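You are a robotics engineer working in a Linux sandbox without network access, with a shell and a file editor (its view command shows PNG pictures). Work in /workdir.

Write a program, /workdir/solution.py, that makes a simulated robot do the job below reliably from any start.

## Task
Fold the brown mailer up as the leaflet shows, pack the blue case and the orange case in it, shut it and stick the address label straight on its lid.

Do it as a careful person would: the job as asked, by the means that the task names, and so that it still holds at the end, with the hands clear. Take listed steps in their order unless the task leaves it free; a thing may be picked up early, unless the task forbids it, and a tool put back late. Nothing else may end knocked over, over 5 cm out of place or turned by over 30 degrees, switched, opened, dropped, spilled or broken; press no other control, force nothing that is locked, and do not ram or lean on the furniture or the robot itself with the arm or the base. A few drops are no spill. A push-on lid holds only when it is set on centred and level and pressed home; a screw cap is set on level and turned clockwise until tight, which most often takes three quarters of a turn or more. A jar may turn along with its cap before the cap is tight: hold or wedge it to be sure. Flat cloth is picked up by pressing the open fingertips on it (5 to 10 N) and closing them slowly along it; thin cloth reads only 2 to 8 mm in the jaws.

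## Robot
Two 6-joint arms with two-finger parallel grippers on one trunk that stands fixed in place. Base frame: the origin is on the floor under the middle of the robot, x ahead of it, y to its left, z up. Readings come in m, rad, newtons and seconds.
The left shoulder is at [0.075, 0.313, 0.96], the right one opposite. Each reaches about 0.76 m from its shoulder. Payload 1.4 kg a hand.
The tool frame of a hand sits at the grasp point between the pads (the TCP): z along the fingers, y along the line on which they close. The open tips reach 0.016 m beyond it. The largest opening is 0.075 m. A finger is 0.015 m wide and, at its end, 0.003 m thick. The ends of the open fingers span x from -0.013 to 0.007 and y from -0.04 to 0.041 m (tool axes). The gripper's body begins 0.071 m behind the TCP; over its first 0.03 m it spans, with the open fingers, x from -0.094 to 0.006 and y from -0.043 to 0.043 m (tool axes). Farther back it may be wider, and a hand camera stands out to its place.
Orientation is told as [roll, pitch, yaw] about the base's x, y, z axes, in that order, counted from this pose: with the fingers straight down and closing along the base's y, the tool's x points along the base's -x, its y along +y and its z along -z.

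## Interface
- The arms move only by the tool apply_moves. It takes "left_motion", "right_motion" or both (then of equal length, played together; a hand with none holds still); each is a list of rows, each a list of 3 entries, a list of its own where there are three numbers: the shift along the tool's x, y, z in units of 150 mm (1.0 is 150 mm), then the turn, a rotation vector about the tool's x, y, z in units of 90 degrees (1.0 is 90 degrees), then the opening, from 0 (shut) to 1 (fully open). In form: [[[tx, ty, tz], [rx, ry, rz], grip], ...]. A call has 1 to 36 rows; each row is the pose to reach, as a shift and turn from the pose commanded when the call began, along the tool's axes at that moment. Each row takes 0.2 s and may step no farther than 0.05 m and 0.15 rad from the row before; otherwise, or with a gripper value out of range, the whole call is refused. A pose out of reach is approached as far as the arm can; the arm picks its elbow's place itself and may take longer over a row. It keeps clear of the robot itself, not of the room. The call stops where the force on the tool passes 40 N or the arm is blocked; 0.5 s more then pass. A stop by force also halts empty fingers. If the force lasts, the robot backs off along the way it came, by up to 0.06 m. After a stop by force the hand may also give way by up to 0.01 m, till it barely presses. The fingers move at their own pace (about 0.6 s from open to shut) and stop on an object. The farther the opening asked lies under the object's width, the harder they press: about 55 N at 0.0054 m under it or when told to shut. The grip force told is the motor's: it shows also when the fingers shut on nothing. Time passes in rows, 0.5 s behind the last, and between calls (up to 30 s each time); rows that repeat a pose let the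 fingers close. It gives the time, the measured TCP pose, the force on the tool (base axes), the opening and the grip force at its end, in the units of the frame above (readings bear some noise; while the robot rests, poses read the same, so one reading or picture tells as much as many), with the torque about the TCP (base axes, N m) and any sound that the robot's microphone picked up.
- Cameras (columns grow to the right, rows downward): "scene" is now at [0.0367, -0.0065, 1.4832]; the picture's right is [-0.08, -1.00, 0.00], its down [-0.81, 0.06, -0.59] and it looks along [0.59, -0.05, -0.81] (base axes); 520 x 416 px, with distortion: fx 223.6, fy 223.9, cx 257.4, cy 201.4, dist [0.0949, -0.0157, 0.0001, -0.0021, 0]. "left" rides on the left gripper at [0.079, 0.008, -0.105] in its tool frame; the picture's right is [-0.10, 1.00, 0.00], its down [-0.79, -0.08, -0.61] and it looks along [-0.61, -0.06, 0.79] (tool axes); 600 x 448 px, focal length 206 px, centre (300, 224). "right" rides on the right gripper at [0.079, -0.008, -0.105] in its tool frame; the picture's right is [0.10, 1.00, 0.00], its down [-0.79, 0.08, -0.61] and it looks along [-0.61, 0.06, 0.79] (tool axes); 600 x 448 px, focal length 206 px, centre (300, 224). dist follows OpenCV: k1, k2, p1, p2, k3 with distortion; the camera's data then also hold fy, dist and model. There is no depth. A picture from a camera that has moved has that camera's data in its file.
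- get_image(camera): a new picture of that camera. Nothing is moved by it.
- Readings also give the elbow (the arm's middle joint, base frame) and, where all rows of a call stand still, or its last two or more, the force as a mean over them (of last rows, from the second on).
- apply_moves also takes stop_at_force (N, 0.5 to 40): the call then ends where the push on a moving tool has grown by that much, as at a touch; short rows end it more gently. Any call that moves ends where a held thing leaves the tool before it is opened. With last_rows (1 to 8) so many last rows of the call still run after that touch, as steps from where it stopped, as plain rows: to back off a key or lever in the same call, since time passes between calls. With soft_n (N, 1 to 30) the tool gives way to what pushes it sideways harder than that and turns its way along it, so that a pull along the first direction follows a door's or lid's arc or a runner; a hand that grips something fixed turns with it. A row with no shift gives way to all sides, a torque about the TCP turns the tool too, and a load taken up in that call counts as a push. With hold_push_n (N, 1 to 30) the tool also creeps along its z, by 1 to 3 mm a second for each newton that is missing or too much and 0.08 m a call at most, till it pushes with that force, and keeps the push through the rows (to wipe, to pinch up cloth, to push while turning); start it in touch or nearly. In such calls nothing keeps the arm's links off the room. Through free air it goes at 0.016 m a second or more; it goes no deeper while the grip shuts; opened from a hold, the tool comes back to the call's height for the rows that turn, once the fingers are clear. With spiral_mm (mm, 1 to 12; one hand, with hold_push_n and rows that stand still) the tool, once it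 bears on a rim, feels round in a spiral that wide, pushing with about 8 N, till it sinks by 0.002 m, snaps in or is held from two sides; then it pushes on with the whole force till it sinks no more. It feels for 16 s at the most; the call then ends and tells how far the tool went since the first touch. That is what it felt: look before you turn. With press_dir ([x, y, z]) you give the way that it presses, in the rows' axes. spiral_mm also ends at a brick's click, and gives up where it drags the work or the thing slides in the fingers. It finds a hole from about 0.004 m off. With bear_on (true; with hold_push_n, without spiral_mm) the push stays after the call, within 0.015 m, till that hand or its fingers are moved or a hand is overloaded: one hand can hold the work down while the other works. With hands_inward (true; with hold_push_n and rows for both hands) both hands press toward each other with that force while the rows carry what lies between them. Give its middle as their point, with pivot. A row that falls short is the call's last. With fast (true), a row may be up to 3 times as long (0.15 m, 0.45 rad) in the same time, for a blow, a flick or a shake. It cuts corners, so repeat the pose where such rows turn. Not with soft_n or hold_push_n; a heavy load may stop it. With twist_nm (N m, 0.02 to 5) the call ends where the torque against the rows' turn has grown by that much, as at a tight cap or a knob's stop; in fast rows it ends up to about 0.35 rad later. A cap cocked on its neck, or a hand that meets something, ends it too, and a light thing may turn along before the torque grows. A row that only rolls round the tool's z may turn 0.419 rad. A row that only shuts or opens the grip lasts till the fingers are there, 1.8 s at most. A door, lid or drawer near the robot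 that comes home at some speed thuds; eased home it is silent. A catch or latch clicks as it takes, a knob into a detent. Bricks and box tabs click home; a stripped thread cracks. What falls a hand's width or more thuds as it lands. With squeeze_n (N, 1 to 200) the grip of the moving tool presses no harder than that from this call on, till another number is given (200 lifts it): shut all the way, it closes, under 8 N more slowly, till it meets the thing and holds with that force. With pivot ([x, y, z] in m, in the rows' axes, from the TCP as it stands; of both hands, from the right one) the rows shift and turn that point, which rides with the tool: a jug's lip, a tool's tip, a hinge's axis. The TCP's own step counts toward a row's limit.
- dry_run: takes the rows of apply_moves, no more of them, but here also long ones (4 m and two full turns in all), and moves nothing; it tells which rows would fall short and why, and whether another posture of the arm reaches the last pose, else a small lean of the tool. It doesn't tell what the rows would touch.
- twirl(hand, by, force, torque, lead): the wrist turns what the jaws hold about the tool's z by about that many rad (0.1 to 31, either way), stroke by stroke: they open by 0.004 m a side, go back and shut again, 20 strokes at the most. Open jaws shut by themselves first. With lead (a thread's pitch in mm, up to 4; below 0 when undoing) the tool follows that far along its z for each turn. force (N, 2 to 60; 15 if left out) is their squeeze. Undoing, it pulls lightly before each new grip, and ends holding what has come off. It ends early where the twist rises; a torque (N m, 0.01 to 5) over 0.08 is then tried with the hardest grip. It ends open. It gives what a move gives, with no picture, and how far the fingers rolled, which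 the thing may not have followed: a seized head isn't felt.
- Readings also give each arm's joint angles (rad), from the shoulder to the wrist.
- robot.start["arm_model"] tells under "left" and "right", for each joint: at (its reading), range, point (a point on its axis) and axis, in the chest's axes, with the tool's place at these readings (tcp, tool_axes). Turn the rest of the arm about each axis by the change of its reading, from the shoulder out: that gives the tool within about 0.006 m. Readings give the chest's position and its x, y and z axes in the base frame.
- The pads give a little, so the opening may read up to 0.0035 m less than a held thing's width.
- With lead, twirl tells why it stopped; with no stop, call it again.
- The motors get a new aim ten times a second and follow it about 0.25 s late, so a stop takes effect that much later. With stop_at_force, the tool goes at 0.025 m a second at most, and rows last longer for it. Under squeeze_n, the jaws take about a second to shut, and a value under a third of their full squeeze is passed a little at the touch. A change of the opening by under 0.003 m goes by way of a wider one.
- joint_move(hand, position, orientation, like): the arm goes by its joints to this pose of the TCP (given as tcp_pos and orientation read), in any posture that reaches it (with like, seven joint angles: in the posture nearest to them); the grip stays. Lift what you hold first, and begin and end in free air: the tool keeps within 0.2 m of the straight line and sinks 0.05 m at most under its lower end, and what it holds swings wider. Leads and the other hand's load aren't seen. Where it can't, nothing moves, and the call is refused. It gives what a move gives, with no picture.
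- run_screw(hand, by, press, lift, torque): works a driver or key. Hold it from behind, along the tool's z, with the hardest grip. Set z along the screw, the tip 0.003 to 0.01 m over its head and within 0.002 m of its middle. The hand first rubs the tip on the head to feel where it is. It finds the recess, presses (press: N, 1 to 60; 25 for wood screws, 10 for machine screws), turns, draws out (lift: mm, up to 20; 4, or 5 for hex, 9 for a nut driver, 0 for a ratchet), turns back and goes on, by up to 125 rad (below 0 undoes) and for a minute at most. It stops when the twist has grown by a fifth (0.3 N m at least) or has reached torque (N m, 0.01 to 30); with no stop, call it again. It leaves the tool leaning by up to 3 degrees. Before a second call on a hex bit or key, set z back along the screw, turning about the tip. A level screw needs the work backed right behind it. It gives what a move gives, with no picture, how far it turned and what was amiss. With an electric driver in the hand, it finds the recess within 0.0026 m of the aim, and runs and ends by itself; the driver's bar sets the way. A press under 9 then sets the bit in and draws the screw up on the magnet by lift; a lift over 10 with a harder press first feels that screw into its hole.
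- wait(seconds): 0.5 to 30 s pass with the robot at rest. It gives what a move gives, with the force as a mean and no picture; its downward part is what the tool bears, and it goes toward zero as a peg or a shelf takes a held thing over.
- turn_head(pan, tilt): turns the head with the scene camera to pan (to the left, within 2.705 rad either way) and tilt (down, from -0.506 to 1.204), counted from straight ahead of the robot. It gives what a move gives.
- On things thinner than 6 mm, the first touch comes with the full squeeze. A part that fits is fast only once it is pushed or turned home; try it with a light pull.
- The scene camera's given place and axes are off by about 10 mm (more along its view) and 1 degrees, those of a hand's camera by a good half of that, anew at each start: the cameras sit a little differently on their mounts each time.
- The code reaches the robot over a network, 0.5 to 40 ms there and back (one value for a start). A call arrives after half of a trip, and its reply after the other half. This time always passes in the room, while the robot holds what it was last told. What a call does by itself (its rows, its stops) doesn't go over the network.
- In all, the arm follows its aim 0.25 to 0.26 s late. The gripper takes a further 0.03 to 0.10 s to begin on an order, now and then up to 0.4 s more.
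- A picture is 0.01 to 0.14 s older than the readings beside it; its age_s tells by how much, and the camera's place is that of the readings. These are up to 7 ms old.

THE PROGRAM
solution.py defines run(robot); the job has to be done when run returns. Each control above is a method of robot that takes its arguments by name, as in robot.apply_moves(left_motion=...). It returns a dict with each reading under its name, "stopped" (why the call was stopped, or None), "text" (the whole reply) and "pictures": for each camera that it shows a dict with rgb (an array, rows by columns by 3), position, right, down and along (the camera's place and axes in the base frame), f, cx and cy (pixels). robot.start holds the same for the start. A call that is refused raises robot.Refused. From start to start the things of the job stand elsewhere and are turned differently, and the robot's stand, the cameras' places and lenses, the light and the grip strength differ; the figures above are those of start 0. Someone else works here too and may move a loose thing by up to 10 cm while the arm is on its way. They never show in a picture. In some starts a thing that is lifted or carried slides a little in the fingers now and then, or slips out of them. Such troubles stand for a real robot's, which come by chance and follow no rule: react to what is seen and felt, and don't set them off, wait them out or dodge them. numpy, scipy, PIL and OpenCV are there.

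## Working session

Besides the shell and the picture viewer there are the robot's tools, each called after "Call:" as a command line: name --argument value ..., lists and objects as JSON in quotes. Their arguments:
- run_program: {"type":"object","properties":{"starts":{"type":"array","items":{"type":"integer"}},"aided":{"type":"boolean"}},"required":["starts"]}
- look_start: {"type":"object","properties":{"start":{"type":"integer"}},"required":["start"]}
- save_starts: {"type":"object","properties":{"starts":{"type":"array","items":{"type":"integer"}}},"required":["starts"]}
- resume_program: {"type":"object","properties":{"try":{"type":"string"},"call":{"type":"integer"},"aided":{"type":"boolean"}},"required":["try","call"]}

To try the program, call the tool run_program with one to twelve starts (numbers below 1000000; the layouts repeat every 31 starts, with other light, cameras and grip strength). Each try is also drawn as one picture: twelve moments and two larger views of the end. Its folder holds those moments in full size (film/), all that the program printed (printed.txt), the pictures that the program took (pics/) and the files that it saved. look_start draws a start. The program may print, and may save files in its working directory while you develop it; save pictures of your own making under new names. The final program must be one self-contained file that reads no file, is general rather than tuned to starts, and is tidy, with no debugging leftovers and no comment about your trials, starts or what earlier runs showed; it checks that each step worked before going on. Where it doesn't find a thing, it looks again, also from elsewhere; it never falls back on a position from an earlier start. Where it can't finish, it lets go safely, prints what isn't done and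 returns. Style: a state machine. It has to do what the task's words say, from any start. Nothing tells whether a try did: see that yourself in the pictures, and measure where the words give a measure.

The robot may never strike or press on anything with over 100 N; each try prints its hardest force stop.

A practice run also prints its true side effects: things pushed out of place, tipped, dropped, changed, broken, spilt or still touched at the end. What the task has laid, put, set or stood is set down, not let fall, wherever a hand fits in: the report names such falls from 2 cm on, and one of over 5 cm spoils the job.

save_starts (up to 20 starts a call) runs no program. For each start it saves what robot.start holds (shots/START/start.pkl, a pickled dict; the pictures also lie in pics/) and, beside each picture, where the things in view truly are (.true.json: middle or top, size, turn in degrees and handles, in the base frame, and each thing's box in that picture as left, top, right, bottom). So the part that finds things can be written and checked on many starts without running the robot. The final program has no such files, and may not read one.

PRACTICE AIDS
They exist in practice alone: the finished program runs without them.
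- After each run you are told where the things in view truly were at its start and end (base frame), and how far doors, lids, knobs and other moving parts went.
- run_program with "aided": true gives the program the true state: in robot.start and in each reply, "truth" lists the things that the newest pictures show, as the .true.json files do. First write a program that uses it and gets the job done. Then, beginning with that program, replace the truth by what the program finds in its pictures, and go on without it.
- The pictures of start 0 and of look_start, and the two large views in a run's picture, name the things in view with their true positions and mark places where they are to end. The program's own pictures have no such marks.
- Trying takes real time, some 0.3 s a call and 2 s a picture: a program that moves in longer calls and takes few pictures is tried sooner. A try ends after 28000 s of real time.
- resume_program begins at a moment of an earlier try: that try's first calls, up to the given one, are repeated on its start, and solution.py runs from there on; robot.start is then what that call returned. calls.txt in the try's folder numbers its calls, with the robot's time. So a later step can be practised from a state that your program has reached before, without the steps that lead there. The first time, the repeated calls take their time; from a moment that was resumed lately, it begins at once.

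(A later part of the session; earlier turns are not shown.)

View /workdir/my/a.png

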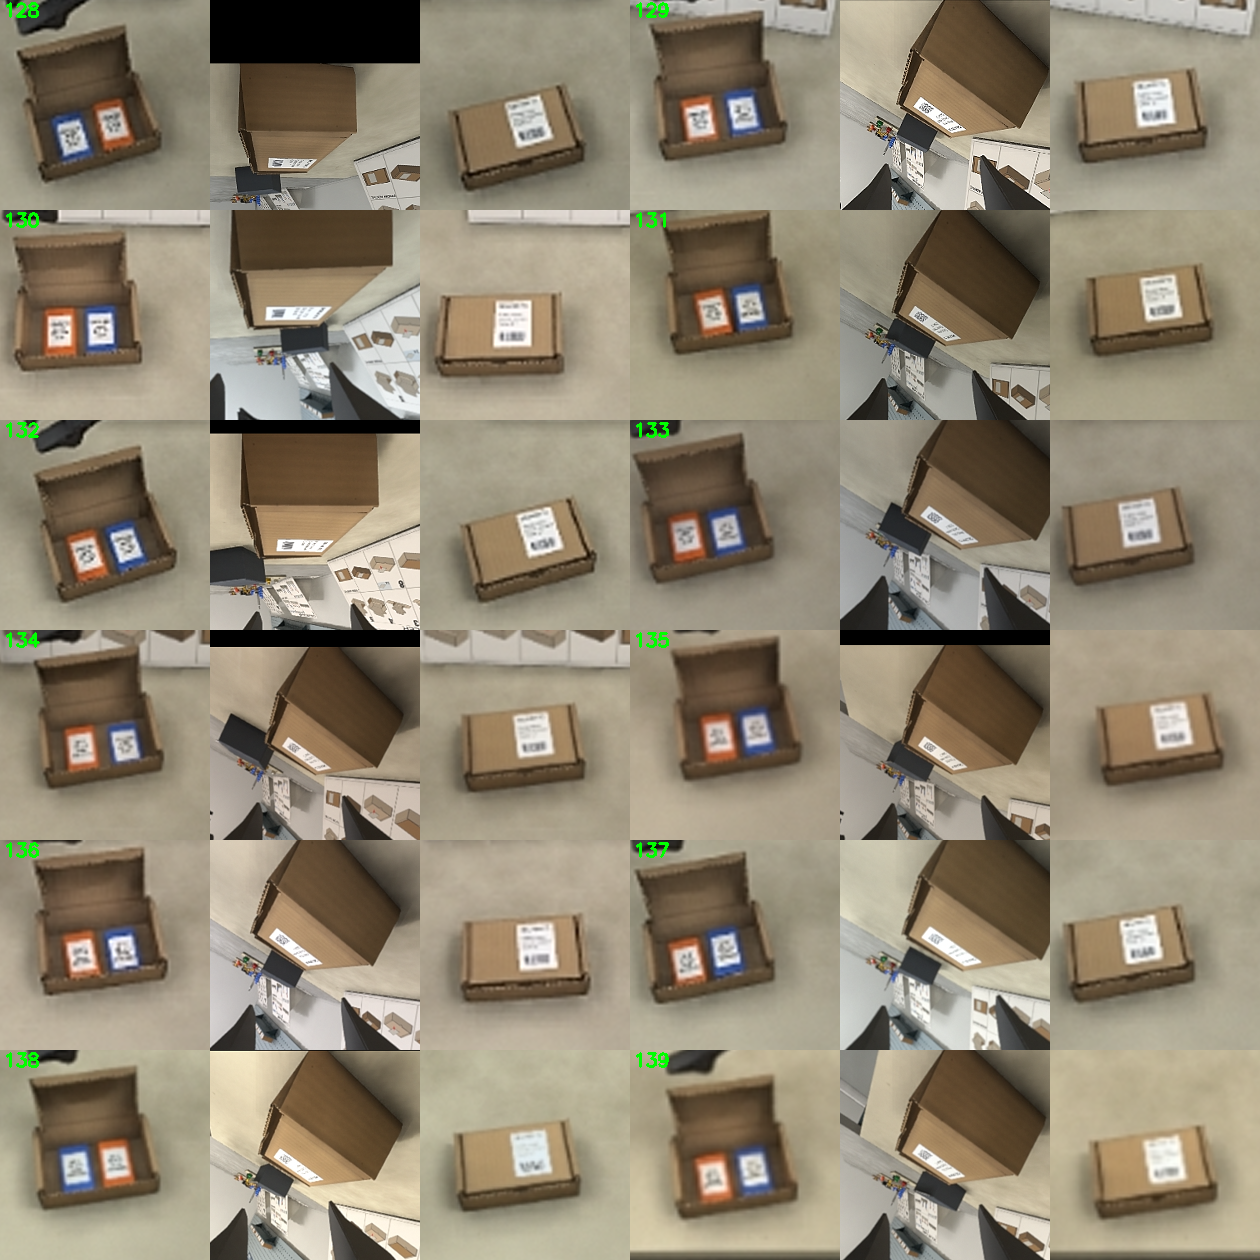

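```bash
cd /workdir; grep -n "def take_case" -A95 solution.py | grep -n "def \|look\|raise\|check_case\|spot_case" ; python3 - <<'E'
import glob,os,json,cv2,numpy as np
rows=[]
for s,a,b in ((116,617,655),(119,655,686),(121,695,713),(122,588,614),(124,560,575),(126,672,696),(128,617,631),(130,579,601),(135,588,613),(138,636,663)):
    d=glob.glob('/workdir/runs/1[23][09]_start%d'%s)[0]
    T={int(l.split()[0]):float(l.split()[1]) for l in open(d+'/calls.txt') if l[0].isdigit()}
    ims=[];last=-9
    for f in sorted(glob.glob(d+'/pics/*_scene.png')):
        t=T.get(int(os.path.basename(f)[:3]),-1)
        if a-22<=t<=b and t-last>3.5:
            last=t; im=cv2.imread(f)[150:265,115:285].copy(); cv2.putText(im,'%d %d'%(s,t),(2,12),0,.42,(0,255,0),1); ims.append(im)
    ims=ims[:8]; ims+= [ims[0]*0]*(8-len(ims)); rows.append(np.hstack(ims))
cv2.imwrite('/workdir/my/a.png',np.vstack(rows))
E
```

```text
1:1857:    def take_case(self, name, forward):
6:1862-                raise Trouble("the left hand has no room at the %s case" % name)
8:1864-            case = self.check_case(name, expected)
12:1868-            raise Moved("the %s case doesn't lie still" % name)
15:1871-            raise Moved("the left hand missed the %s case" % name)
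21:1877-    def move_case(self, name, balls, room):
39:1895-    def pack_case(self, name, x):
45:1901-        def way(y, z, grip=0.0):
53:1909-    def case_in_box(self, name, view):
63:1919-    def slide_stroke(self, to, force=6):
70:1926-        def way(hand, spot, t, z=3, down=0, drag=0):
74:1930-        def room(hand, spot):
78:1934-        def spread(pair):
81:1937-        def ease(hand, spot):
88:1944-            raise Trouble("the hands find no places on the blank to slide it by")
```

View /workdir/my/a.png

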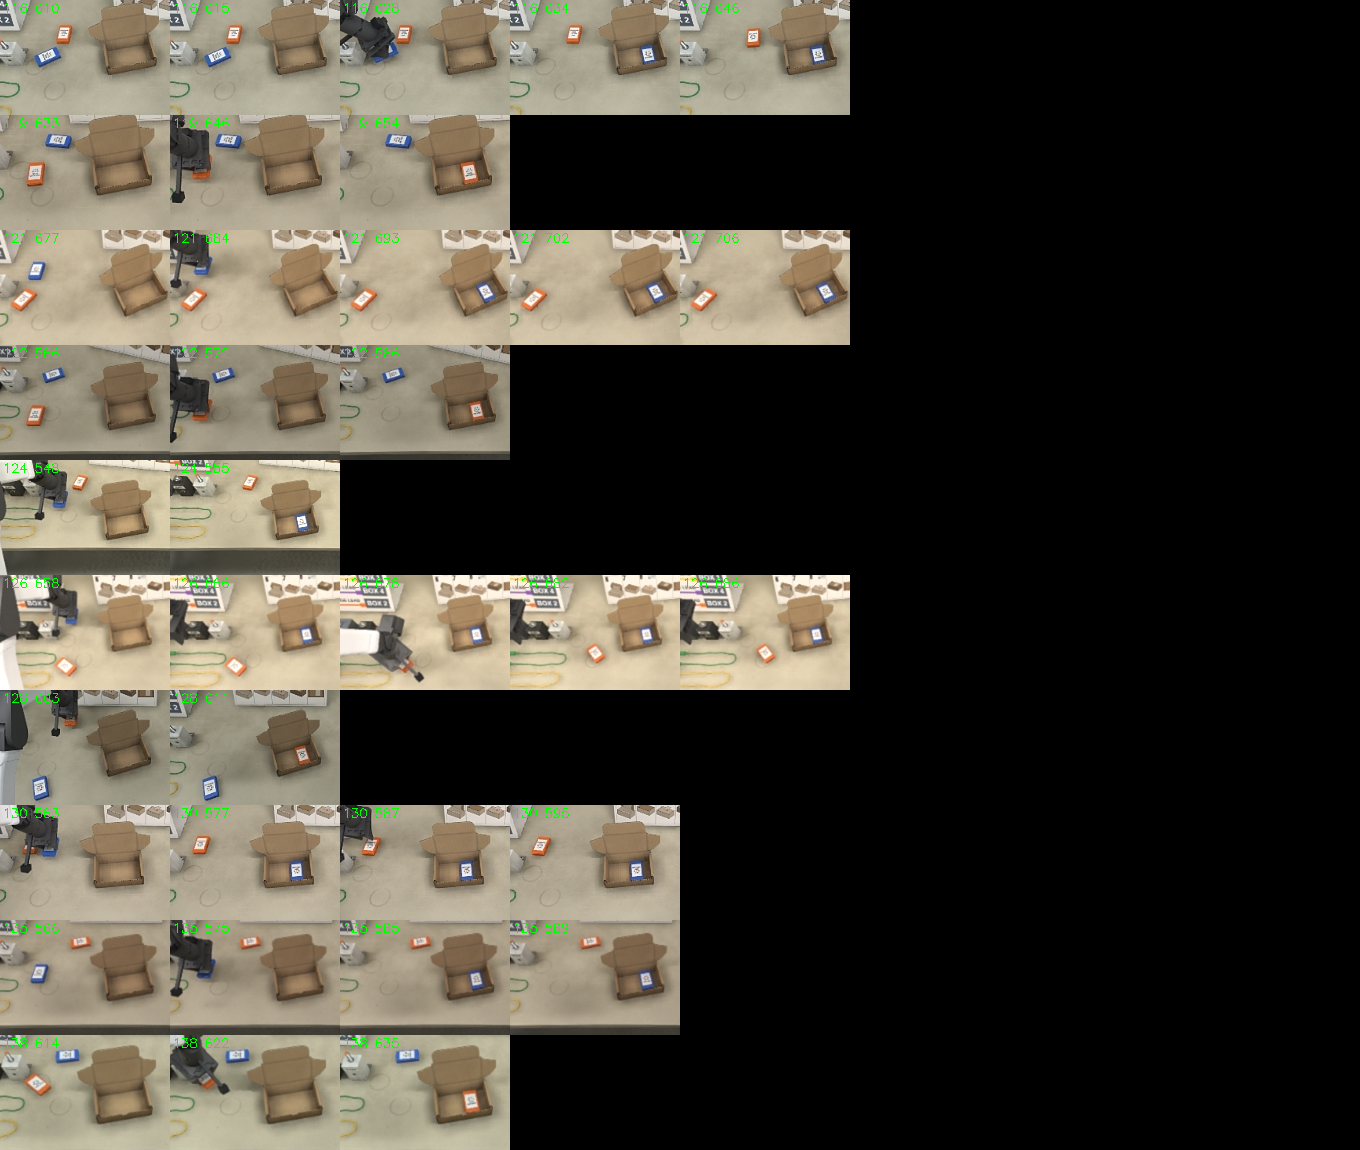

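Call:
run_program --starts '[110,140,141,142,143,144,145,146,147,148,149,150]'

```text
start 110: the program ran to its end; ended at 862 s after 466 calls; force stops 0; side effects: none; picture: runs/131_start110/film.png
truly, at the start (base frame, m): brown mailer middle [0.527, -0.126, 0.741], turned 13.0 degrees; blue case middle [0.359, 0.137, 0.748], turned -65.0 degrees; brown mailer inside top [0.526, -0.122, 0.743], turned 13.0 degrees; orange case middle [0.415, 0.305, 0.748], turned -175.0 degrees; address label middle [0.414, -0.359, 0.815], turned -78.0 degrees; brown mailer left lid wing middle [0.403, 0.002, 0.741], turned to 0.0 degrees (shut 90.0, open 0.0); brown mailer tuck flap middle [0.476, 0.092, 0.741], turned to -0.0 degrees (shut 90.0, open 0.0); brown mailer left inner wall middle [0.36, -0.165, 0.741], turned to -0.0 degrees (shut 90.0, open 0.0); brown mailer left wall top middle [0.389, -0.158, 0.741], turned to -0.0 degrees (shut 90.0, open 0.0); brown mailer lid middle [0.493, 0.022, 0.741], turned to -0.0 degrees (shut 90.0, open 0.0); brown mailer left back ear middle [0.411, -0.075, 0.741], turned to 0.0 degrees (shut 90.0, open 0.0); brown mailer left outer wall middle [0.419, -0.151, 0.741], turned to -0.0 degrees (shut 90.0, open 0.0); brown mailer left front ear middle [0.445, -0.223, 0.741], turned to -0.0 degrees (shut 90.0, open 0.0); brown mailer back wall middle [0.51, -0.051, 0.741], turned to -0.0 degrees (shut 90.0, open 0.0); label feeder middle [0.461, -0.349, 0.777], turned -78.0 degrees; brown mailer right lid wing middle [0.582, 0.043, 0.741], turned to 0.0 degrees (shut 90.0, open 0.0)
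truly, at the end (base frame, m): brown mailer middle [0.476, 0.063, 0.741], turned -82.0 degrees; address label middle [0.48, 0.047, 0.796], turned -82.0 degrees; yellow lead middle [0.363, 0.462, 0.743]; label feeder middle [0.461, -0.349, 0.777], turned -78.0 degrees; green lead middle [0.447, 0.462, 0.743]; yellow plug middle [0.34, 0.588, 0.747], turned 5.0 degrees; yellow plug middle [0.386, 0.588, 0.747], turned 1.0 degrees; green plug middle [0.424, 0.588, 0.747], turned 177.0 degrees; brown mailer left wall top middle [0.464, 0.143, 0.797], turned to 82.8 degrees (shut 90.0, open 0.0); brown mailer left front ear middle [0.432, 0.138, 0.77], turned to 89.8 degrees (shut 90.0, open 0.0); brown mailer left outer wall middle [0.464, 0.146, 0.769], turned to 89.5 degrees (shut 90.0, open 0.0); brown mailer left inner wall middle [0.465, 0.139, 0.771], turned to 96.4 degrees (shut 90.0, open 0.0); green knurled adaptor middle [0.51, -0.725, 0.767], turned -90.0 degrees; brown mailer lid middle [0.476, 0.063, 0.794], turned to 91.4 degrees (shut 90.0, open 0.0); brown mailer front wall middle [0.423, 0.056, 0.768], turned to 81.7 degrees (shut 90.0, open 0.0); brown mailer tuck flap middle [0.429, 0.056, 0.768], turned to 87.9 degrees (shut 90.0, open 0.0)
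truly, parts that move: brown mailer left lid wing turns from 90 (shut) to 0 (open) degrees: 0 at the start, 0 to 172 on the way, 99.9 at the end; brown mailer tuck flap turns from 90 (shut) to 0 (open) degrees: -0 at the start, -0 to 116.9 on the way, 87.9 at the end; brown mailer left inner wall turns from 90 (shut) to 0 (open) degrees: -0 at the start, -2.6 to 110.7 on the way, 96.4 at the end; brown mailer left wall top turns from 90 (shut) to 0 (open) degrees: -0 at the start, -2.2 to 93.8 on the way, 82.8 at the end; brown mailer lid turns from 90 (shut) to 0 (open) degrees: -0 at the start, -1.9 to 91.4 on the way, 91.4 at the end; brown mailer left back ear turns from 90 (shut) to 0 (open) degrees: 0 at the start, -5.1 to 158.6 on the way, 89.4 at the end; brown mailer left outer wall turns from 90 (shut) to 0 (open) degrees: -0 at the start, -0 to 90.5 on the way, 89.5 at the end; brown mailer left front ear turns from 90 (shut) to 0 (open) degrees: -0 at the start, -0.8 to 154.3 on the way, 89.8 at the end

start 140: the program ran to its end; ended at 862 s after 476 calls; force stops 0; side effects: none; picture: runs/131_start140/film.png
truly, at the start (base frame, m): brown mailer middle [0.496, -0.005, 0.741], turned 27.0 degrees; blue case middle [0.428, 0.292, 0.748], turned 93.0 degrees; brown mailer inside top [0.494, -0.001, 0.743], turned 27.0 degrees; orange case middle [0.69, 0.323, 0.748], turned -52.0 degrees; address label middle [0.674, -0.228, 0.815], turned -57.0 degrees; brown mailer tuck flap middle [0.394, 0.195, 0.741], turned to -0.0 degrees (shut 90.0, open 0.0); brown mailer left inner wall middle [0.343, -0.083, 0.741], turned to -0.0 degrees (shut 90.0, open 0.0); brown mailer left wall top middle [0.37, -0.07, 0.741], turned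 to -0.0 degrees (shut 90.0, open 0.0); brown mailer left outer wall middle [0.397, -0.056, 0.741], turned to -0.0 degrees (shut 90.0, open 0.0); brown mailer lid middle [0.427, 0.131, 0.741], turned to -0.0 degrees (shut 90.0, open 0.0); brown mailer left front ear middle [0.44, -0.118, 0.741], turned to -0.0 degrees (shut 90.0, open 0.0); brown mailer left lid wing middle [0.345, 0.089, 0.741], turned to 0.0 degrees (shut 90.0, open 0.0); brown mailer left back ear middle [0.372, 0.016, 0.741], turned to 0.0 degrees (shut 90.0, open 0.0); brown mailer right lid wing middle [0.508, 0.173, 0.741], turned to 0.0 degrees (shut 90.0, open 0.0); brown mailer back wall middle [0.461, 0.064, 0.741], turned to -0.0 degrees (shut 90.0, open 0.0); brown mailer front wall middle [0.531, -0.073, 0.741], turned to 0.0 degrees (shut 90.0, open 0.0)
truly, at the end (base frame, m): brown mailer middle [0.453, 0.079, 0.741], turned -79.0 degrees; address label middle [0.46, 0.063, 0.796], turned -79.0 degrees; yellow lead middle [0.413, 0.512, 0.743]; green lead middle [0.497, 0.512, 0.743]; yellow plug middle [0.39, 0.638, 0.747], turned 5.0 degrees; yellow plug middle [0.436, 0.638, 0.747], turned 1.0 degrees; brown mailer left wall top middle [0.438, 0.158, 0.797], turned to 81.3 degrees (shut 90.0, open 0.0); brown mailer left front ear middle [0.406, 0.152, 0.77], turned to 89.8 degrees (shut 90.0, open 0.0); brown mailer left outer wall middle [0.437, 0.161, 0.769], turned to 89.5 degrees (shut 90.0, open 0.0); brown mailer left inner wall middle [0.438, 0.154, 0.771], turned to 97.8 degrees (shut 90.0, open 0.0); green knurled adaptor middle [0.56, -0.675, 0.767], turned -90.0 degrees; brown mailer lid middle [0.453, 0.079, 0.794], turned to 91.4 degrees (shut 90.0, open 0.0);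 brown mailer front wall middle [0.4, 0.069, 0.768], turned to 81.5 degrees (shut 90.0, open 0.0); brown mailer tuck flap middle [0.407, 0.07, 0.768], turned to 87.9 degrees (shut 90.0, open 0.0)
truly, parts that move: brown mailer tuck flap turns from 90 (shut) to 0 (open) degrees: -0 at the start, -0 to 116.9 on the way, 87.9 at the end; brown mailer left inner wall turns from 90 (shut) to 0 (open) degrees: -0 at the start, -2 to 110.2 on the way, 97.8 at the end; brown mailer left wall top turns from 90 (shut) to 0 (open) degrees: -0 at the start, -1.8 to 91.8 on the way, 81.3 at the end; brown mailer left outer wall turns from 90 (shut) to 0 (open) degrees: -0 at the start, -0 to 90.5 on the way, 89.5 at the end; brown mailer lid turns from 90 (shut) to 0 (open) degrees: -0 at the start, -2.1 to 91.4 on the way, 91.4 at the end; brown mailer left front ear turns from 90 (shut) to 0 (open) degrees: -0 at the start, -1.4 to 150.6 on the way, 89.8 at the end; brown mailer left lid wing turns from 90 (shut) to 0 (open) degrees: 0 at the start, 0 to 171 on the way, 99.5 at the end; brown mailer left back ear turns from 90 (shut) to 0 (open) degrees: 0 at the start, -5.2 to 158.4 on the way, 89.4 at the end

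start 141: the program ran to its end; ended at 875 s after 465 calls; force stops 1, the hardest at 40 N; side effects: none; picture: runs/131_start141/film.png
truly, at the start (base frame, m): brown mailer middle [0.527, -0.126, 0.741], turned 13.0 degrees; blue case middle [0.359, 0.137, 0.748], turned -65.0 degrees; brown mailer inside top [0.526, -0.122, 0.743], turned 13.0 degrees; orange case middle [0.415, 0.305, 0.748], turned -175.0 degrees; address label middle [0.414, -0.359, 0.815], turned -78.0 degrees; brown mailer left inner wall middle [0.36, -0.165, 0.741], turned to -0.0 degrees (shut 90.0, open 0.0); brown mailer left wall top middle [0.389, -0.158, 0.741], turned to -0.0 degrees (shut 90.0, open 0.0); brown mailer left outer wall middle [0.419, -0.151, 0.741], turned to -0.0 degrees (shut 90.0, open 0.0); brown mailer left front ear middle [0.445, -0.222, 0.741], turned to -0.0 degrees (shut 90.0, open 0.0); label feeder middle [0.461, -0.349, 0.777], turned -78.0 degrees; brown mailer left back ear middle [0.411, -0.075, 0.741], turned to 0.0 degrees (shut 90.0, open 0.0); brown mailer left lid wing middle [0.403, 0.002, 0.741], turned to 0.0 degrees (shut 90.0, open 0.0); brown mailer tuck flap middle [0.476, 0.092, 0.741], turned to -0.0 degrees (shut 90.0, open 0.0); brown mailer front wall middle [0.544, -0.201, 0.741], turned to 0.0 degrees (shut 90.0, open 0.0); brown mailer lid middle [0.493, 0.023, 0.741], turned to -0.0 degrees (shut 90.0, open 0.0); brown mailer back wall middle [0.51, -0.051, 0.741], turned to -0.0 degrees (shut 90.0, open 0.0)
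truly, at the end (base frame, m): brown mailer middle [0.468, 0.059, 0.741], turned -83.0 degrees; address label middle [0.471, 0.043, 0.796], turned -82.0 degrees; yellow lead middle [0.363, 0.462, 0.743]; label feeder middle [0.461, -0.349, 0.777], turned -78.0 degrees; green lead middle [0.447, 0.462, 0.743]; yellow plug middle [0.34, 0.588, 0.747], turned 5.0 degrees; yellow plug middle [0.386, 0.588, 0.747], turned 1.0 degrees; green plug middle [0.424, 0.588, 0.747], turned 178.0 degrees; brown mailer left wall top middle [0.458, 0.138, 0.797], turned to 82.3 degrees (shut 90.0, open 0.0); brown mailer left front ear middle [0.426, 0.134, 0.77], turned to 89.8 degrees (shut 90.0, open 0.0); brown mailer left outer wall middle [0.457, 0.142, 0.769], turned to 89.5 degrees (shut 90.0, open 0.0); brown mailer left inner wall middle [0.458, 0.135, 0.771], turned to 96.9 degrees (shut 90.0, open 0.0); green knurled adaptor middle [0.51, -0.725, 0.767], turned -90.0 degrees; brown mailer lid middle [0.468, 0.059, 0.794], turned to 91.4 degrees (shut 90.0, open 0.0); brown mailer front wall middle [0.415, 0.052, 0.768], turned to 81.6 degrees (shut 90.0, open 0.0); brown mailer tuck flap middle [0.421, 0.053, 0.768], turned to 87.9 degrees (shut 90.0, open 0.0)
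truly, parts that move: brown mailer left inner wall turns from 90 (shut) to 0 (open) degrees: -0 at the start, -3.6 to 109.4 on the way, 96.9 at the end; brown mailer left wall top turns from 90 (shut) to 0 (open) degrees: -0 at the start, -2.6 to 92.2 on the way, 82.3 at the end; brown mailer left outer wall turns from 90 (shut) to 0 (open) degrees: -0 at the start, -0 to 90.5 on the way, 89.5 at the end; brown mailer left front ear turns from 90 (shut) to 0 (open) degrees: -0 at the start, -0.4 to 152.3 on the way, 89.8 at the end; brown mailer left back ear turns from 90 (shut) to 0 (open) degrees: 0 at the start, -5.1 to 158.5 on the way, 89.4 at the end; brown mailer left lid wing turns from 90 (shut) to 0 (open) degrees: 0 at the start, 0 to 172 on the way, 100.3 at the end; brown mailer tuck flap turns from 90 (shut) to 0 (open) degrees: -0 at the start, -0 to 116.8 on the way, 87.9 at the end; brown mailer front wall turns from 90 (shut) to 0 (open) degrees: 0 at the start, -5.4 to 86.1 on the way, 81.6 at the end

start 142: the program ran to its end; ended at 813 s after 444 calls; force stops 0; side effects: none; picture: runs/131_start142/film.png
truly, at the start (base frame, m): brown mailer middle [0.469, 0.081, 0.741], turned -121.0 degrees; blue case middle [0.454, 0.359, 0.748], turned 55.0 degrees; brown mailer inside top [0.472, 0.079, 0.743], turned -121.0 degrees; orange case middle [0.565, 0.391, 0.748], turned 101.0 degrees; address label middle [0.62, -0.189, 0.815], turned -80.0 degrees; brown mailer right front ear middle [0.352, 0.033, 0.741], turned to -0.0 degrees (shut 90.0, open 0.0); brown mailer right inner wall middle [0.38, -0.066, 0.741], turned to -0.0 degrees (shut 90.0, open 0.0); brown mailer right wall top middle [0.396, -0.041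, 0.741], turned to -0.0 degrees (shut 90.0, open 0.0); brown mailer right outer wall middle [0.412, -0.014, 0.741], turned to -0.0 degrees (shut 90.0, open 0.0); brown mailer front wall middle [0.403, 0.121, 0.741], turned to 0.0 degrees (shut 90.0, open 0.0); brown mailer left front ear middle [0.456, 0.207, 0.741], turned to -0.0 degrees (shut 90.0, open 0.0); brown mailer right back ear middle [0.481, -0.045, 0.741], turned to 0.0 degrees (shut 90.0, open 0.0); brown mailer left outer wall middle [0.526, 0.176, 0.741], turned to -0.0 degrees (shut 90.0, open 0.0); brown mailer back wall middle [0.535, 0.042, 0.741], turned to -0.0 degrees (shut 90.0, open 0.0); brown mailer left wall top middle [0.541, 0.203, 0.741], turned to -0.0 degrees (shut 90.0, open 0.0); brown mailer left inner wall middle [0.557, 0.229, 0.741], turned to -0.0 degrees (shut 90.0, open 0.0)
truly, at the end (base frame, m): brown mailer middle [0.458, 0.065, 0.741], turned -82.0 degrees; address label middle [0.462, 0.046, 0.796], turned -82.0 degrees; yellow lead middle [0.363, 0.612, 0.743]; green knurled adaptor middle [0.51, -0.575, 0.767], turned -90.0 degrees; green lead middle [0.447, 0.612, 0.743]; brown mailer left wall top middle [0.447, 0.144, 0.797], turned to 81.3 degrees (shut 90.0, open 0.0); brown mailer left front ear middle [0.415, 0.14, 0.77], turned to 89.8 degrees (shut 90.0, open 0.0); brown mailer left outer wall middle [0.446, 0.148, 0.769], turned to 89.5 degrees (shut 90.0, open 0.0); brown mailer left inner wall middle [0.447, 0.141, 0.771], turned to 97.8 degrees (shut 90.0, open 0.0); yellow plug middle [0.34, 0.738, 0.747], turned 5.0 degrees; yellow plug middle [0.386, 0.738, 0.747], turned 1.0 degrees; green plug middle [0.424, 0.738, 0.747], turned 177.0 degrees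; yellow knurled adaptor middle [0.63, -0.575, 0.767], turned -90.0 degrees; fittings board middle [0.6, -0.605, 0.748], turned -90.0 degrees; brown mailer lid middle [0.458, 0.065, 0.794], turned to 91.4 degrees (shut 90.0, open 0.0); brown mailer front wall middle [0.405, 0.057, 0.768], turned to 81.5 degrees (shut 90.0, open 0.0)
truly, parts that move: brown mailer right front ear turns from 90 (shut) to 0 (open) degrees: -0 at the start, -0 to 157 on the way, 89.8 at the end; brown mailer right inner wall turns from 90 (shut) to 0 (open) degrees: -0 at the start, -0 to 111 on the way, 99.7 at the end; brown mailer right wall top turns from 90 (shut) to 0 (open) degrees: -0 at the start, -0.1 to 87.1 on the way, 79.4 at the end; brown mailer right outer wall turns from 90 (shut) to 0 (open) degrees: -0 at the start, -1.7 to 90.8 on the way, 89.6 at the end; brown mailer front wall turns from 90 (shut) to 0 (open) degrees: 0 at the start, -3.7 to 86.2 on the way, 81.5 at the end; brown mailer left front ear turns from 90 (shut) to 0 (open) degrees: -0 at the start, -0.9 to 148.9 on the way, 89.8 at the end; brown mailer right back ear turns from 90 (shut) to 0 (open) degrees: 0 at the start, -5 to 155.1 on the way, 89.4 at the end; brown mailer left outer wall turns from 90 (shut) to 0 (open) degrees: -0 at the start, -0 to 90.5 on the way, 89.5 at the end

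start 143: the program ran to its end; ended at 863 s after 464 calls; force stops 0; side effects: none; picture: runs/131_start143/film.png
truly, at the start (base frame, m): brown mailer middle [0.336, 0.004, 0.741], turned -102.0 degrees; blue case middle [0.596, 0.038, 0.748], turned -116.0 degrees; brown mailer inside top [0.34, 0.003, 0.743], turned -102.0 degrees; orange case middle [0.451, 0.257, 0.748], turned -117.0 degrees; address label middle [0.559, -0.373, 0.815], turned -75.0 degrees; brown mailer right inner wall middle [0.3, -0.164, 0.741], turned to -0.0 degrees (shut 90.0, open 0.0); brown mailer right wall top middle [0.307, -0.135, 0.741], turned to -0.0 degrees (shut 90.0, open 0.0); brown mailer right back ear middle [0.389, -0.111, 0.741], turned to 0.0 degrees (shut 90.0, open 0.0); brown mailer right outer wall middle [0.313, -0.104, 0.741], turned to -0.0 degrees (shut 90.0, open 0.0); brown mailer left front ear middle [0.284, 0.119, 0.741], turned to -0.0 degrees (shut 90.0, open 0.0); brown mailer left outer wall middle [0.36, 0.113, 0.741], turned to -0.0 degrees (shut 90.0, open 0.0); brown mailer left wall top middle [0.366, 0.143, 0.741], turned to -0.0 degrees (shut 90.0, open 0.0); brown mailer left inner wall middle [0.372, 0.172, 0.741], turned to -0.0 degrees (shut 90.0, open 0.0); brown mailer right lid wing middle [0.466, -0.118, 0.741], turned to 0.0 degrees (shut 90.0, open 0.0); brown mailer right front ear middle [0.241, -0.079, 0.741], turned to -0.0 degrees (shut 90.0, open 0.0); brown mailer front wall middle [0.261, 0.02, 0.741], turned to 0.0 degrees (shut 90.0, open 0.0)
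truly, at the end (base frame, m): brown mailer middle [0.458, 0.062, 0.741], turned -81.0 degrees; address label middle [0.461, 0.042, 0.796], turned -82.0 degrees; yellow lead middle [0.313, 0.412, 0.743]; green lead middle [0.397, 0.412, 0.743]; yellow plug middle [0.29, 0.538, 0.747], turned 5.0 degrees; yellow plug middle [0.336, 0.538, 0.747], turned 1.0 degrees; green plug middle [0.374, 0.538, 0.747], turned 177.0 degrees; green plug middle [0.42, 0.538, 0.747], turned 1.0 degrees; brown mailer left wall top middle [0.446, 0.141, 0.797], turned to 81.2 degrees (shut 90.0, open 0.0); brown mailer left front ear middle [0.414, 0.136, 0.77], turned to 89.8 degrees (shut 90.0, open 0.0); brown mailer left outer wall middle [0.446, 0.144, 0.769], turned to 89.5 degrees (shut 90.0, open 0.0); label feeder middle [0.605, -0.36, 0.777], turned -75.0 degrees; brown mailer left inner wall middle [0.447, 0.137, 0.771], turned to 98.0 degrees (shut 90.0, open 0.0); brown mailer lid middle [0.459, 0.062, 0.794], turned to 91.4 degrees (shut 90.0, open 0.0); brown mailer front wall middle [0.405, 0.054, 0.768], turned to 81.4 degrees (shut 90.0, open 0.0); brown mailer tuck flap middle [0.412, 0.055, 0.768], turned to 87.9 degrees (shut 90.0, open 0.0)
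truly, parts that move: brown mailer right inner wall turns from 90 (shut) to 0 (open) degrees: -0 at the start, -0 to 111 on the way, 99.4 at the end; brown mailer right wall top turns from 90 (shut) to 0 (open) degrees: -0 at the start, -0 to 86.9 on the way, 79.7 at the end; brown mailer right back ear turns from 90 (shut) to 0 (open) degrees: 0 at the start, -5.7 to 154.3 on the way, 89.4 at the end; brown mailer right outer wall turns from 90 (shut) to 0 (open) degrees: -0 at the start, -1.5 to 91.2 on the way, 89.6 at the end; brown mailer left front ear turns from 90 (shut) to 0 (open) degrees: -0 at the start, -1 to 148.5 on the way, 89.8 at the end; brown mailer left outer wall turns from 90 (shut) to 0 (open) degrees: -0 at the start, -0 to 90.5 on the way, 89.5 at the end; brown mailer left wall top turns from 90 (shut) to 0 (open) degrees: -0 at the start, -3.2 to 95.4 on the way, 81.2 at the end; brown mailer left inner wall turns from 90 (shut) to 0 (open) degrees: -0 at the start, -4.5 to 110.8 on the way, 98 at the end

start 144: the program ran to its end; ended at 817 s after 446 calls; force stops 0; side effects: none; picture: runs/131_start144/film.png
truly, at the start (base frame, m): brown mailer middle [0.43, 0.042, 0.741], turned -112.0 degrees; blue case middle [0.373, 0.339, 0.748], turned 12.0 degrees; brown mailer inside top [0.434, 0.041, 0.743], turned -112.0 degrees; orange case middle [0.303, 0.249, 0.748], turned -85.0 degrees; address label middle [0.476, -0.232, 0.815], turned -100.0 degrees; brown mailer right front ear middle [0.322, -0.023, 0.741], turned to -0.0 degrees (shut 90.0, open 0.0); brown mailer right wall top middle [0.377, -0.089, 0.741], turned to -0.0 degrees (shut 90.0, open 0.0); brown mailer right inner wall middle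 [0.365, -0.117, 0.741], turned to -0.0 degrees (shut 90.0, open 0.0); brown mailer right outer wall middle [0.388, -0.06, 0.741], turned to -0.0 degrees (shut 90.0, open 0.0); brown mailer front wall middle [0.359, 0.071, 0.741], turned to 0.0 degrees (shut 90.0, open 0.0); brown mailer left front ear middle [0.399, 0.165, 0.741], turned to -0.0 degrees (shut 90.0, open 0.0); brown mailer right back ear middle [0.462, -0.08, 0.741], turned to 0.0 degrees (shut 90.0, open 0.0); brown mailer left outer wall middle [0.473, 0.145, 0.741], turned to -0.0 degrees (shut 90.0, open 0.0); brown mailer left wall top middle [0.484, 0.174, 0.741], turned to -0.0 degrees (shut 90.0, open 0.0); brown mailer left inner wall middle [0.496, 0.201, 0.741], turned to -0.0 degrees (shut 90.0, open 0.0); brown mailer back wall middle [0.502, 0.013, 0.741], turned to -0.0 degrees (shut 90.0, open 0.0)
truly, at the end (base frame, m): brown mailer middle [0.452, 0.06, 0.741], turned -82.0 degrees; address label middle [0.455, 0.042, 0.796], turned -83.0 degrees; yellow lead middle [0.313, 0.562, 0.743]; green lead middle [0.397, 0.562, 0.743]; green knurled adaptor middle [0.46, -0.625, 0.767], turned -90.0 degrees; label feeder middle [0.523, -0.24, 0.777], turned -100.0 degrees; yellow plug middle [0.29, 0.688, 0.747], turned 5.0 degrees; brown mailer left wall top middle [0.441, 0.139, 0.797], turned to 80.6 degrees (shut 90.0, open 0.0); yellow plug middle [0.336, 0.688, 0.747], turned 1.0 degrees; green plug middle [0.374, 0.688, 0.747], turned 178.0 degrees; brown mailer left front ear middle [0.409, 0.135, 0.77], turned to 89.8 degrees (shut 90.0, open 0.0); brown mailer left outer wall middle [0.44, 0.142, 0.769], turned to 89.6 degrees (shut 90.0, open 0.0); green plug middle [0.42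, 0.688, 0.747], turned 1.0 degrees; brown mailer left inner wall middle [0.441, 0.135, 0.771], turned to 98.5 degrees (shut 90.0, open 0.0); yellow knurled adaptor middle [0.58, -0.625, 0.767], turned -90.0 degrees; fittings board middle [0.55, -0.655, 0.748], turned -90.0 degrees
truly, parts that move: brown mailer right front ear turns from 90 (shut) to 0 (open) degrees: -0 at the start, -0 to 155.7 on the way, 89.8 at the end; brown mailer right wall top turns from 90 (shut) to 0 (open) degrees: -0 at the start, -0 to 85.4 on the way, 80.7 at the end; brown mailer right inner wall turns from 90 (shut) to 0 (open) degrees: -0 at the start, -0 to 109.5 on the way, 98.4 at the end; brown mailer right outer wall turns from 90 (shut) to 0 (open) degrees: -0 at the start, -1.6 to 91.2 on the way, 89.6 at the end; brown mailer front wall turns from 90 (shut) to 0 (open) degrees: 0 at the start, -4 to 86.4 on the way, 81.5 at the end; brown mailer left front ear turns from 90 (shut) to 0 (open) degrees: -0 at the start, -1.4 to 158.2 on the way, 89.8 at the end; brown mailer right back ear turns from 90 (shut) to 0 (open) degrees: 0 at the start, -5.3 to 157.3 on the way, 89.4 at the end; brown mailer left outer wall turns from 90 (shut) to 0 (open) degrees: -0 at the start, -0 to 90.5 on the way, 89.6 at the end

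start 145: the program ran to its end; ended at 854 s after 464 calls; force stops 1, the hardest at 40 N; side effects: none; picture: runs/131_start145/film.png
truly, at the start (base frame, m): brown mailer middle [0.296, 0.063, 0.741], turned -84.0 degrees; blue case middle [0.373, 0.293, 0.748], turned -24.0 degrees; brown mailer inside top [0.3, 0.063, 0.743], turned -84.0 degrees; orange case middle [0.518, 0.368, 0.748], turned -72.0 degrees; address label middle [0.515, -0.276, 0.815], turned -85.0 degrees; brown mailer left inner wall middle [0.279, 0.234, 0.741], turned to -0.0 degrees (shut 90.0, open 0.0); brown mailer left wall top middle [0.282, 0.204, 0.741], turned to -0.0 degrees (shut 90.0, open 0.0); brown mailer left outer wall middle [0.285, 0.173, 0.741], turned to -0.0 degrees (shut 90.0, open 0.0); brown mailer right outer wall middle [0.308, -0.047, 0.741], turned to -0.0 degrees (shut 90.0, open 0.0); brown mailer right wall top middle [0.311, -0.078, 0.741], turned to -0.0 degrees (shut 90.0, open 0.0); brown mailer right front ear middle [0.232, -0.046, 0.741], turned to -0.0 degrees (shut 90.0, open 0.0); brown mailer left back ear middle [0.361, 0.172, 0.741], turned to 0.0 degrees (shut 90.0, open 0.0); brown mailer right inner wall middle [0.314, -0.108, 0.741], turned to -0.0 degrees (shut 90.0, open 0.0); brown mailer right back ear middle [0.382, -0.03, 0.741], turned to 0.0 degrees (shut 90.0, open 0.0); brown mailer left front ear middle [0.211, 0.156, 0.741], turned to -0.0 degrees (shut 90.0, open 0.0); brown mailer front wall middle [0.22, 0.055, 0.741], turned to 0.0 degrees (shut 90.0, open 0.0)
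truly, at the end (base frame, m): brown mailer middle [0.448, 0.062, 0.741], turned -83.0 degrees; address label middle [0.453, 0.043, 0.796], turned -83.0 degrees; yellow lead middle [0.263, 0.512, 0.743]; green lead middle [0.347, 0.512, 0.743]; yellow plug middle [0.286, 0.638, 0.747], turned 1.0 degrees; green plug middle [0.324, 0.638, 0.747], turned 178.0 degrees; green plug middle [0.37, 0.638, 0.747], turned 1.0 degrees; green knurled adaptor middle [0.41, -0.675, 0.767], turned -90.0 degrees; brown mailer left wall top middle [0.438, 0.141, 0.797], turned to 78.4 degrees (shut 90.0, open 0.0); label feeder middle [0.563, -0.271, 0.777], turned -85.0 degrees; brown mailer left front ear middle [0.406, 0.137, 0.771], turned to 89.8 degrees (shut 90.0, open 0.0); brown mailer left outer wall middle [0.438, 0.145, 0.769], turned to 89.6 degrees (shut 90.0, open 0.0); brown mailer left inner wall middle [0.438, 0.138, 0.771], turned to 100.7 degrees (shut 90.0, open 0.0); yellow knurled adaptor middle [0.53, -0.675, 0.767], turned -90.0 degrees; fittings board middle [0.5, -0.705, 0.748], turned -90.0 degrees; brown mailer lid middle [0.448, 0.062, 0.794], turned to 91.4 degrees (shut 90.0, open 0.0)
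truly, parts that move: brown mailer left inner wall turns from 90 (shut) to 0 (open) degrees: -0 at the start, -2.4 to 110.5 on the way, 100.7 at the end; brown mailer left wall top turns from 90 (shut) to 0 (open) degrees: -0 at the start, -1.7 to 92.3 on the way, 78.4 at the end; brown mailer left outer wall turns from 90 (shut) to 0 (open) degrees: -0 at the start, -0 to 90.5 on the way, 89.6 at the end; brown mailer right outer wall turns from 90 (shut) to 0 (open) degrees: -0 at the start, -1.7 to 91.5 on the way, 89.6 at the end; brown mailer right wall top turns from 90 (shut) to 0 (open) degrees: -0 at the start, -0 to 85.8 on the way, 79.1 at the end; brown mailer right front ear turns from 90 (shut) to 0 (open) degrees: -0 at the start, -0 to 156.3 on the way, 89.8 at the end; brown mailer left back ear turns from 90 (shut) to 0 (open) degrees: 0 at the start, -5.2 to 154.6 on the way, 89.4 at the end; brown mailer right inner wall turns from 90 (shut) to 0 (open) degrees: -0 at the start, -0 to 107.7 on the way, 100 at the end

start 146: the program ran to its end; ended at 842 s after 450 calls; force stops 0; side effects: none; picture: runs/131_start146/film.png
truly, at the start (base frame, m): brown mailer middle [0.443, -0.041, 0.741], turned -15.0 degrees; blue case middle [0.383, 0.3, 0.748], turned -168.0 degrees; brown mailer inside top [0.444, -0.037, 0.743], turned -15.0 degrees; orange case middle [0.626, 0.235, 0.748], turned -180.0 degrees; address label middle [0.495, -0.363, 0.815], turned -90.0 degrees; brown mailer left front ear middle [0.325, -0.087, 0.741], turned to -0.0 degrees (shut 90.0, open 0.0); brown mailer left outer wall middle [0.336, -0.012, 0.741], turned to -0.0 degrees (shut 90.0, open 0.0); brown mailer left wall top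 middle [0.306, -0.003, 0.741], turned to -0.0 degrees (shut 90.0, open 0.0); brown mailer front wall middle [0.422, -0.115, 0.741], turned to 0.0 degrees (shut 90.0, open 0.0); brown mailer left inner wall middle [0.277, 0.004, 0.741], turned to -0.0 degrees (shut 90.0, open 0.0); brown mailer left back ear middle [0.365, 0.059, 0.741], turned to 0.0 degrees (shut 90.0, open 0.0); brown mailer back wall middle [0.463, 0.034, 0.741], turned to -0.0 degrees (shut 90.0, open 0.0); brown mailer right front ear middle [0.52, -0.14, 0.741], turned to -0.0 degrees (shut 90.0, open 0.0); brown mailer left lid wing middle [0.394, 0.131, 0.741], turned to 0.0 degrees (shut 90.0, open 0.0); brown mailer right outer wall middle [0.55, -0.07, 0.741], turned to -0.0 degrees (shut 90.0, open 0.0); brown mailer lid middle [0.483, 0.106, 0.741], turned to -0.0 degrees (shut 90.0, open 0.0)
truly, at the end (base frame, m): brown mailer middle [0.451, 0.067, 0.741], turned -82.0 degrees; address label middle [0.454, 0.049, 0.796], turned -82.0 degrees; yellow lead middle [0.363, 0.462, 0.743]; green lead middle [0.447, 0.462, 0.743]; yellow plug middle [0.34, 0.588, 0.747], turned 5.0 degrees; yellow plug middle [0.386, 0.588, 0.747], turned 1.0 degrees; green plug middle [0.424, 0.588, 0.747], turned 177.0 degrees; label feeder middle [0.543, -0.363, 0.777], turned -90.0 degrees; green plug middle [0.47, 0.588, 0.747], turned 1.0 degrees; brown mailer left wall top middle [0.44, 0.147, 0.797], turned to 82.2 degrees (shut 90.0, open 0.0); brown mailer left front ear middle [0.409, 0.142, 0.77], turned to 89.8 degrees (shut 90.0, open 0.0); brown mailer left outer wall middle [0.44, 0.15, 0.769], turned to 89.5 degrees (shut 90.0, open 0.0); brown mailer left inner wall middle [0.441, 0.143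, 0.771], turned to 97.0 degrees (shut 90.0, open 0.0); brown mailer lid middle [0.451, 0.067, 0.794], turned to 91.4 degrees (shut 90.0, open 0.0); green knurled adaptor middle [0.51, -0.725, 0.767], turned -90.0 degrees; brown mailer front wall middle [0.398, 0.06, 0.768], turned to 81.6 degrees (shut 90.0, open 0.0)
truly, parts that move: brown mailer left front ear turns from 90 (shut) to 0 (open) degrees: -0 at the start, -0.9 to 154 on the way, 89.8 at the end; brown mailer left outer wall turns from 90 (shut) to 0 (open) degrees: -0 at the start, -0 to 90.5 on the way, 89.5 at the end; brown mailer left wall top turns from 90 (shut) to 0 (open) degrees: -0 at the start, -1.5 to 92 on the way, 82.2 at the end; brown mailer front wall turns from 90 (shut) to 0 (open) degrees: 0 at the start, -3.4 to 86.9 on the way, 81.6 at the end; brown mailer left inner wall turns from 90 (shut) to 0 (open) degrees: -0 at the start, -1.7 to 109.8 on the way, 97 at the end; brown mailer left back ear turns from 90 (shut) to 0 (open) degrees: 0 at the start, -4.6 to 159.6 on the way, 89.4 at the end; brown mailer back wall turns from 90 (shut) to 0 (open) degrees: -0 at the start, -0 to 139.9 on the way, 91.4 at the end; brown mailer right front ear turns from 90 (shut) to 0 (open) degrees: -0 at the start, -0 to 153.8 on the way, 89.7 at the end

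start 147: the program ran to its end; ended at 876 s after 480 calls; force stops 1, the hardest at 40 N; side effects: none; picture: runs/131_start147/film.png
truly, at the start (base frame, m): brown mailer middle [0.432, -0.005, 0.741], turned -152.0 degrees; blue case middle [0.268, 0.223, 0.748], turned 119.0 degrees; brown mailer inside top [0.434, -0.008, 0.743], turned -152.0 degrees; orange case middle [0.384, 0.299, 0.748], turned -47.0 degrees; address label middle [0.343, -0.311, 0.815], turned -87.0 degrees; brown mailer right inner wall middle [0.281, -0.086, 0.741], turned to -0.0 degrees (shut 90.0, open 0.0); brown mailer right wall top middle [0.307, -0.072, 0.741], turned to -0.0 degrees (shut 90.0, open 0.0); brown mailer right back ear middle [0.379, -0.119, 0.741], turned to 0.0 degrees (shut 90.0, open 0.0); brown mailer right outer wall middle [0.335, -0.057, 0.741], turned to -0.0 degrees (shut 90.0, open 0.0); brown mailer right lid wing middle [0.424, -0.183, 0.741], turned to 0.0 degrees (shut 90.0, open 0.0); brown mailer right front ear middle [0.307, 0.014, 0.741], turned to -0.0 degrees (shut 90.0, open 0.0); label feeder middle [0.391, -0.308, 0.777], turned -87.0 degrees; brown mailer back wall middle [0.469, -0.072, 0.741], turned to -0.0 degrees (shut 90.0, open 0.0); brown mailer lid middle [0.505, -0.139, 0.741], turned to -0.0 degrees (shut 90.0, open 0.0); brown mailer front wall middle [0.396, 0.063, 0.741], turned to 0.0 degrees (shut 90.0, open 0.0); brown mailer tuck flap middle [0.539, -0.202, 0.741], turned to -0.0 degrees (shut 90.0, open 0.0)
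truly, at the end (base frame, m): brown mailer middle [0.453, 0.06, 0.741], turned -82.0 degrees; address label middle [0.455, 0.043, 0.796], turned -82.0 degrees; label feeder middle [0.391, -0.308, 0.777], turned -87.0 degrees; yellow lead middle [0.263, 0.512, 0.743]; green lead middle [0.347, 0.512, 0.743]; yellow plug middle [0.286, 0.638, 0.747], turned 1.0 degrees; green plug middle [0.324, 0.638, 0.747], turned 177.0 degrees; green plug middle [0.37, 0.638, 0.747], turned 1.0 degrees; green knurled adaptor middle [0.41, -0.675, 0.767], turned -90.0 degrees; brown mailer left wall top middle [0.441, 0.14, 0.797], turned to 78.7 degrees (shut 90.0, open 0.0); brown mailer left front ear middle [0.409, 0.135, 0.771], turned to 89.8 degrees (shut 90.0, open 0.0); brown mailer left outer wall middle [0.441, 0.143, 0.769], turned to 89.6 degrees (shut 90.0, open 0.0); brown mailer left inner wall middle [0.442, 0.136, 0.771], turned to 100.4 degrees (shut 90.0, open 0.0); yellow knurled adaptor middle [0.53, -0.675, 0.767], turned -90.0 degrees; fittings board middle [0.5, -0.705, 0.748], turned -90.0 degrees; brown mailer lid middle [0.453, 0.061, 0.794], turned to 91.4 degrees (shut 90.0, open 0.0)
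truly, parts that move: brown mailer right inner wall turns from 90 (shut) to 0 (open) degrees: -0 at the start, -0 to 111.1 on the way, 100.3 at the end; brown mailer right wall top turns from 90 (shut) to 0 (open) degrees: -0 at the start, -0.2 to 84.5 on the way, 78.8 at the end; brown mailer right back ear turns from 90 (shut) to 0 (open) degrees: 0 at the start, -4.9 to 156.5 on the way, 89.4 at the end; brown mailer right outer wall turns from 90 (shut) to 0 (open) degrees: -0 at the start, -1.5 to 91.2 on the way, 89.6 at the end; brown mailer right lid wing turns from 90 (shut) to 0 (open) degrees: 0 at the start, 0 to 172 on the way, 100.2 at the end; brown mailer right front ear turns from 90 (shut) to 0 (open) degrees: -0 at the start, -0 to 158 on the way, 89.8 at the end; brown mailer back wall turns from 90 (shut) to 0 (open) degrees: -0 at the start, -0 to 139.8 on the way, 91.4 at the end; brown mailer lid turns from 90 (shut) to 0 (open) degrees: -0 at the start, -3.3 to 91.4 on the way, 91.4 at the end

start 148: the program ran to its end; ended at 800 s after 433 calls; force stops 0; side effects: none; picture: runs/131_start148/film.png
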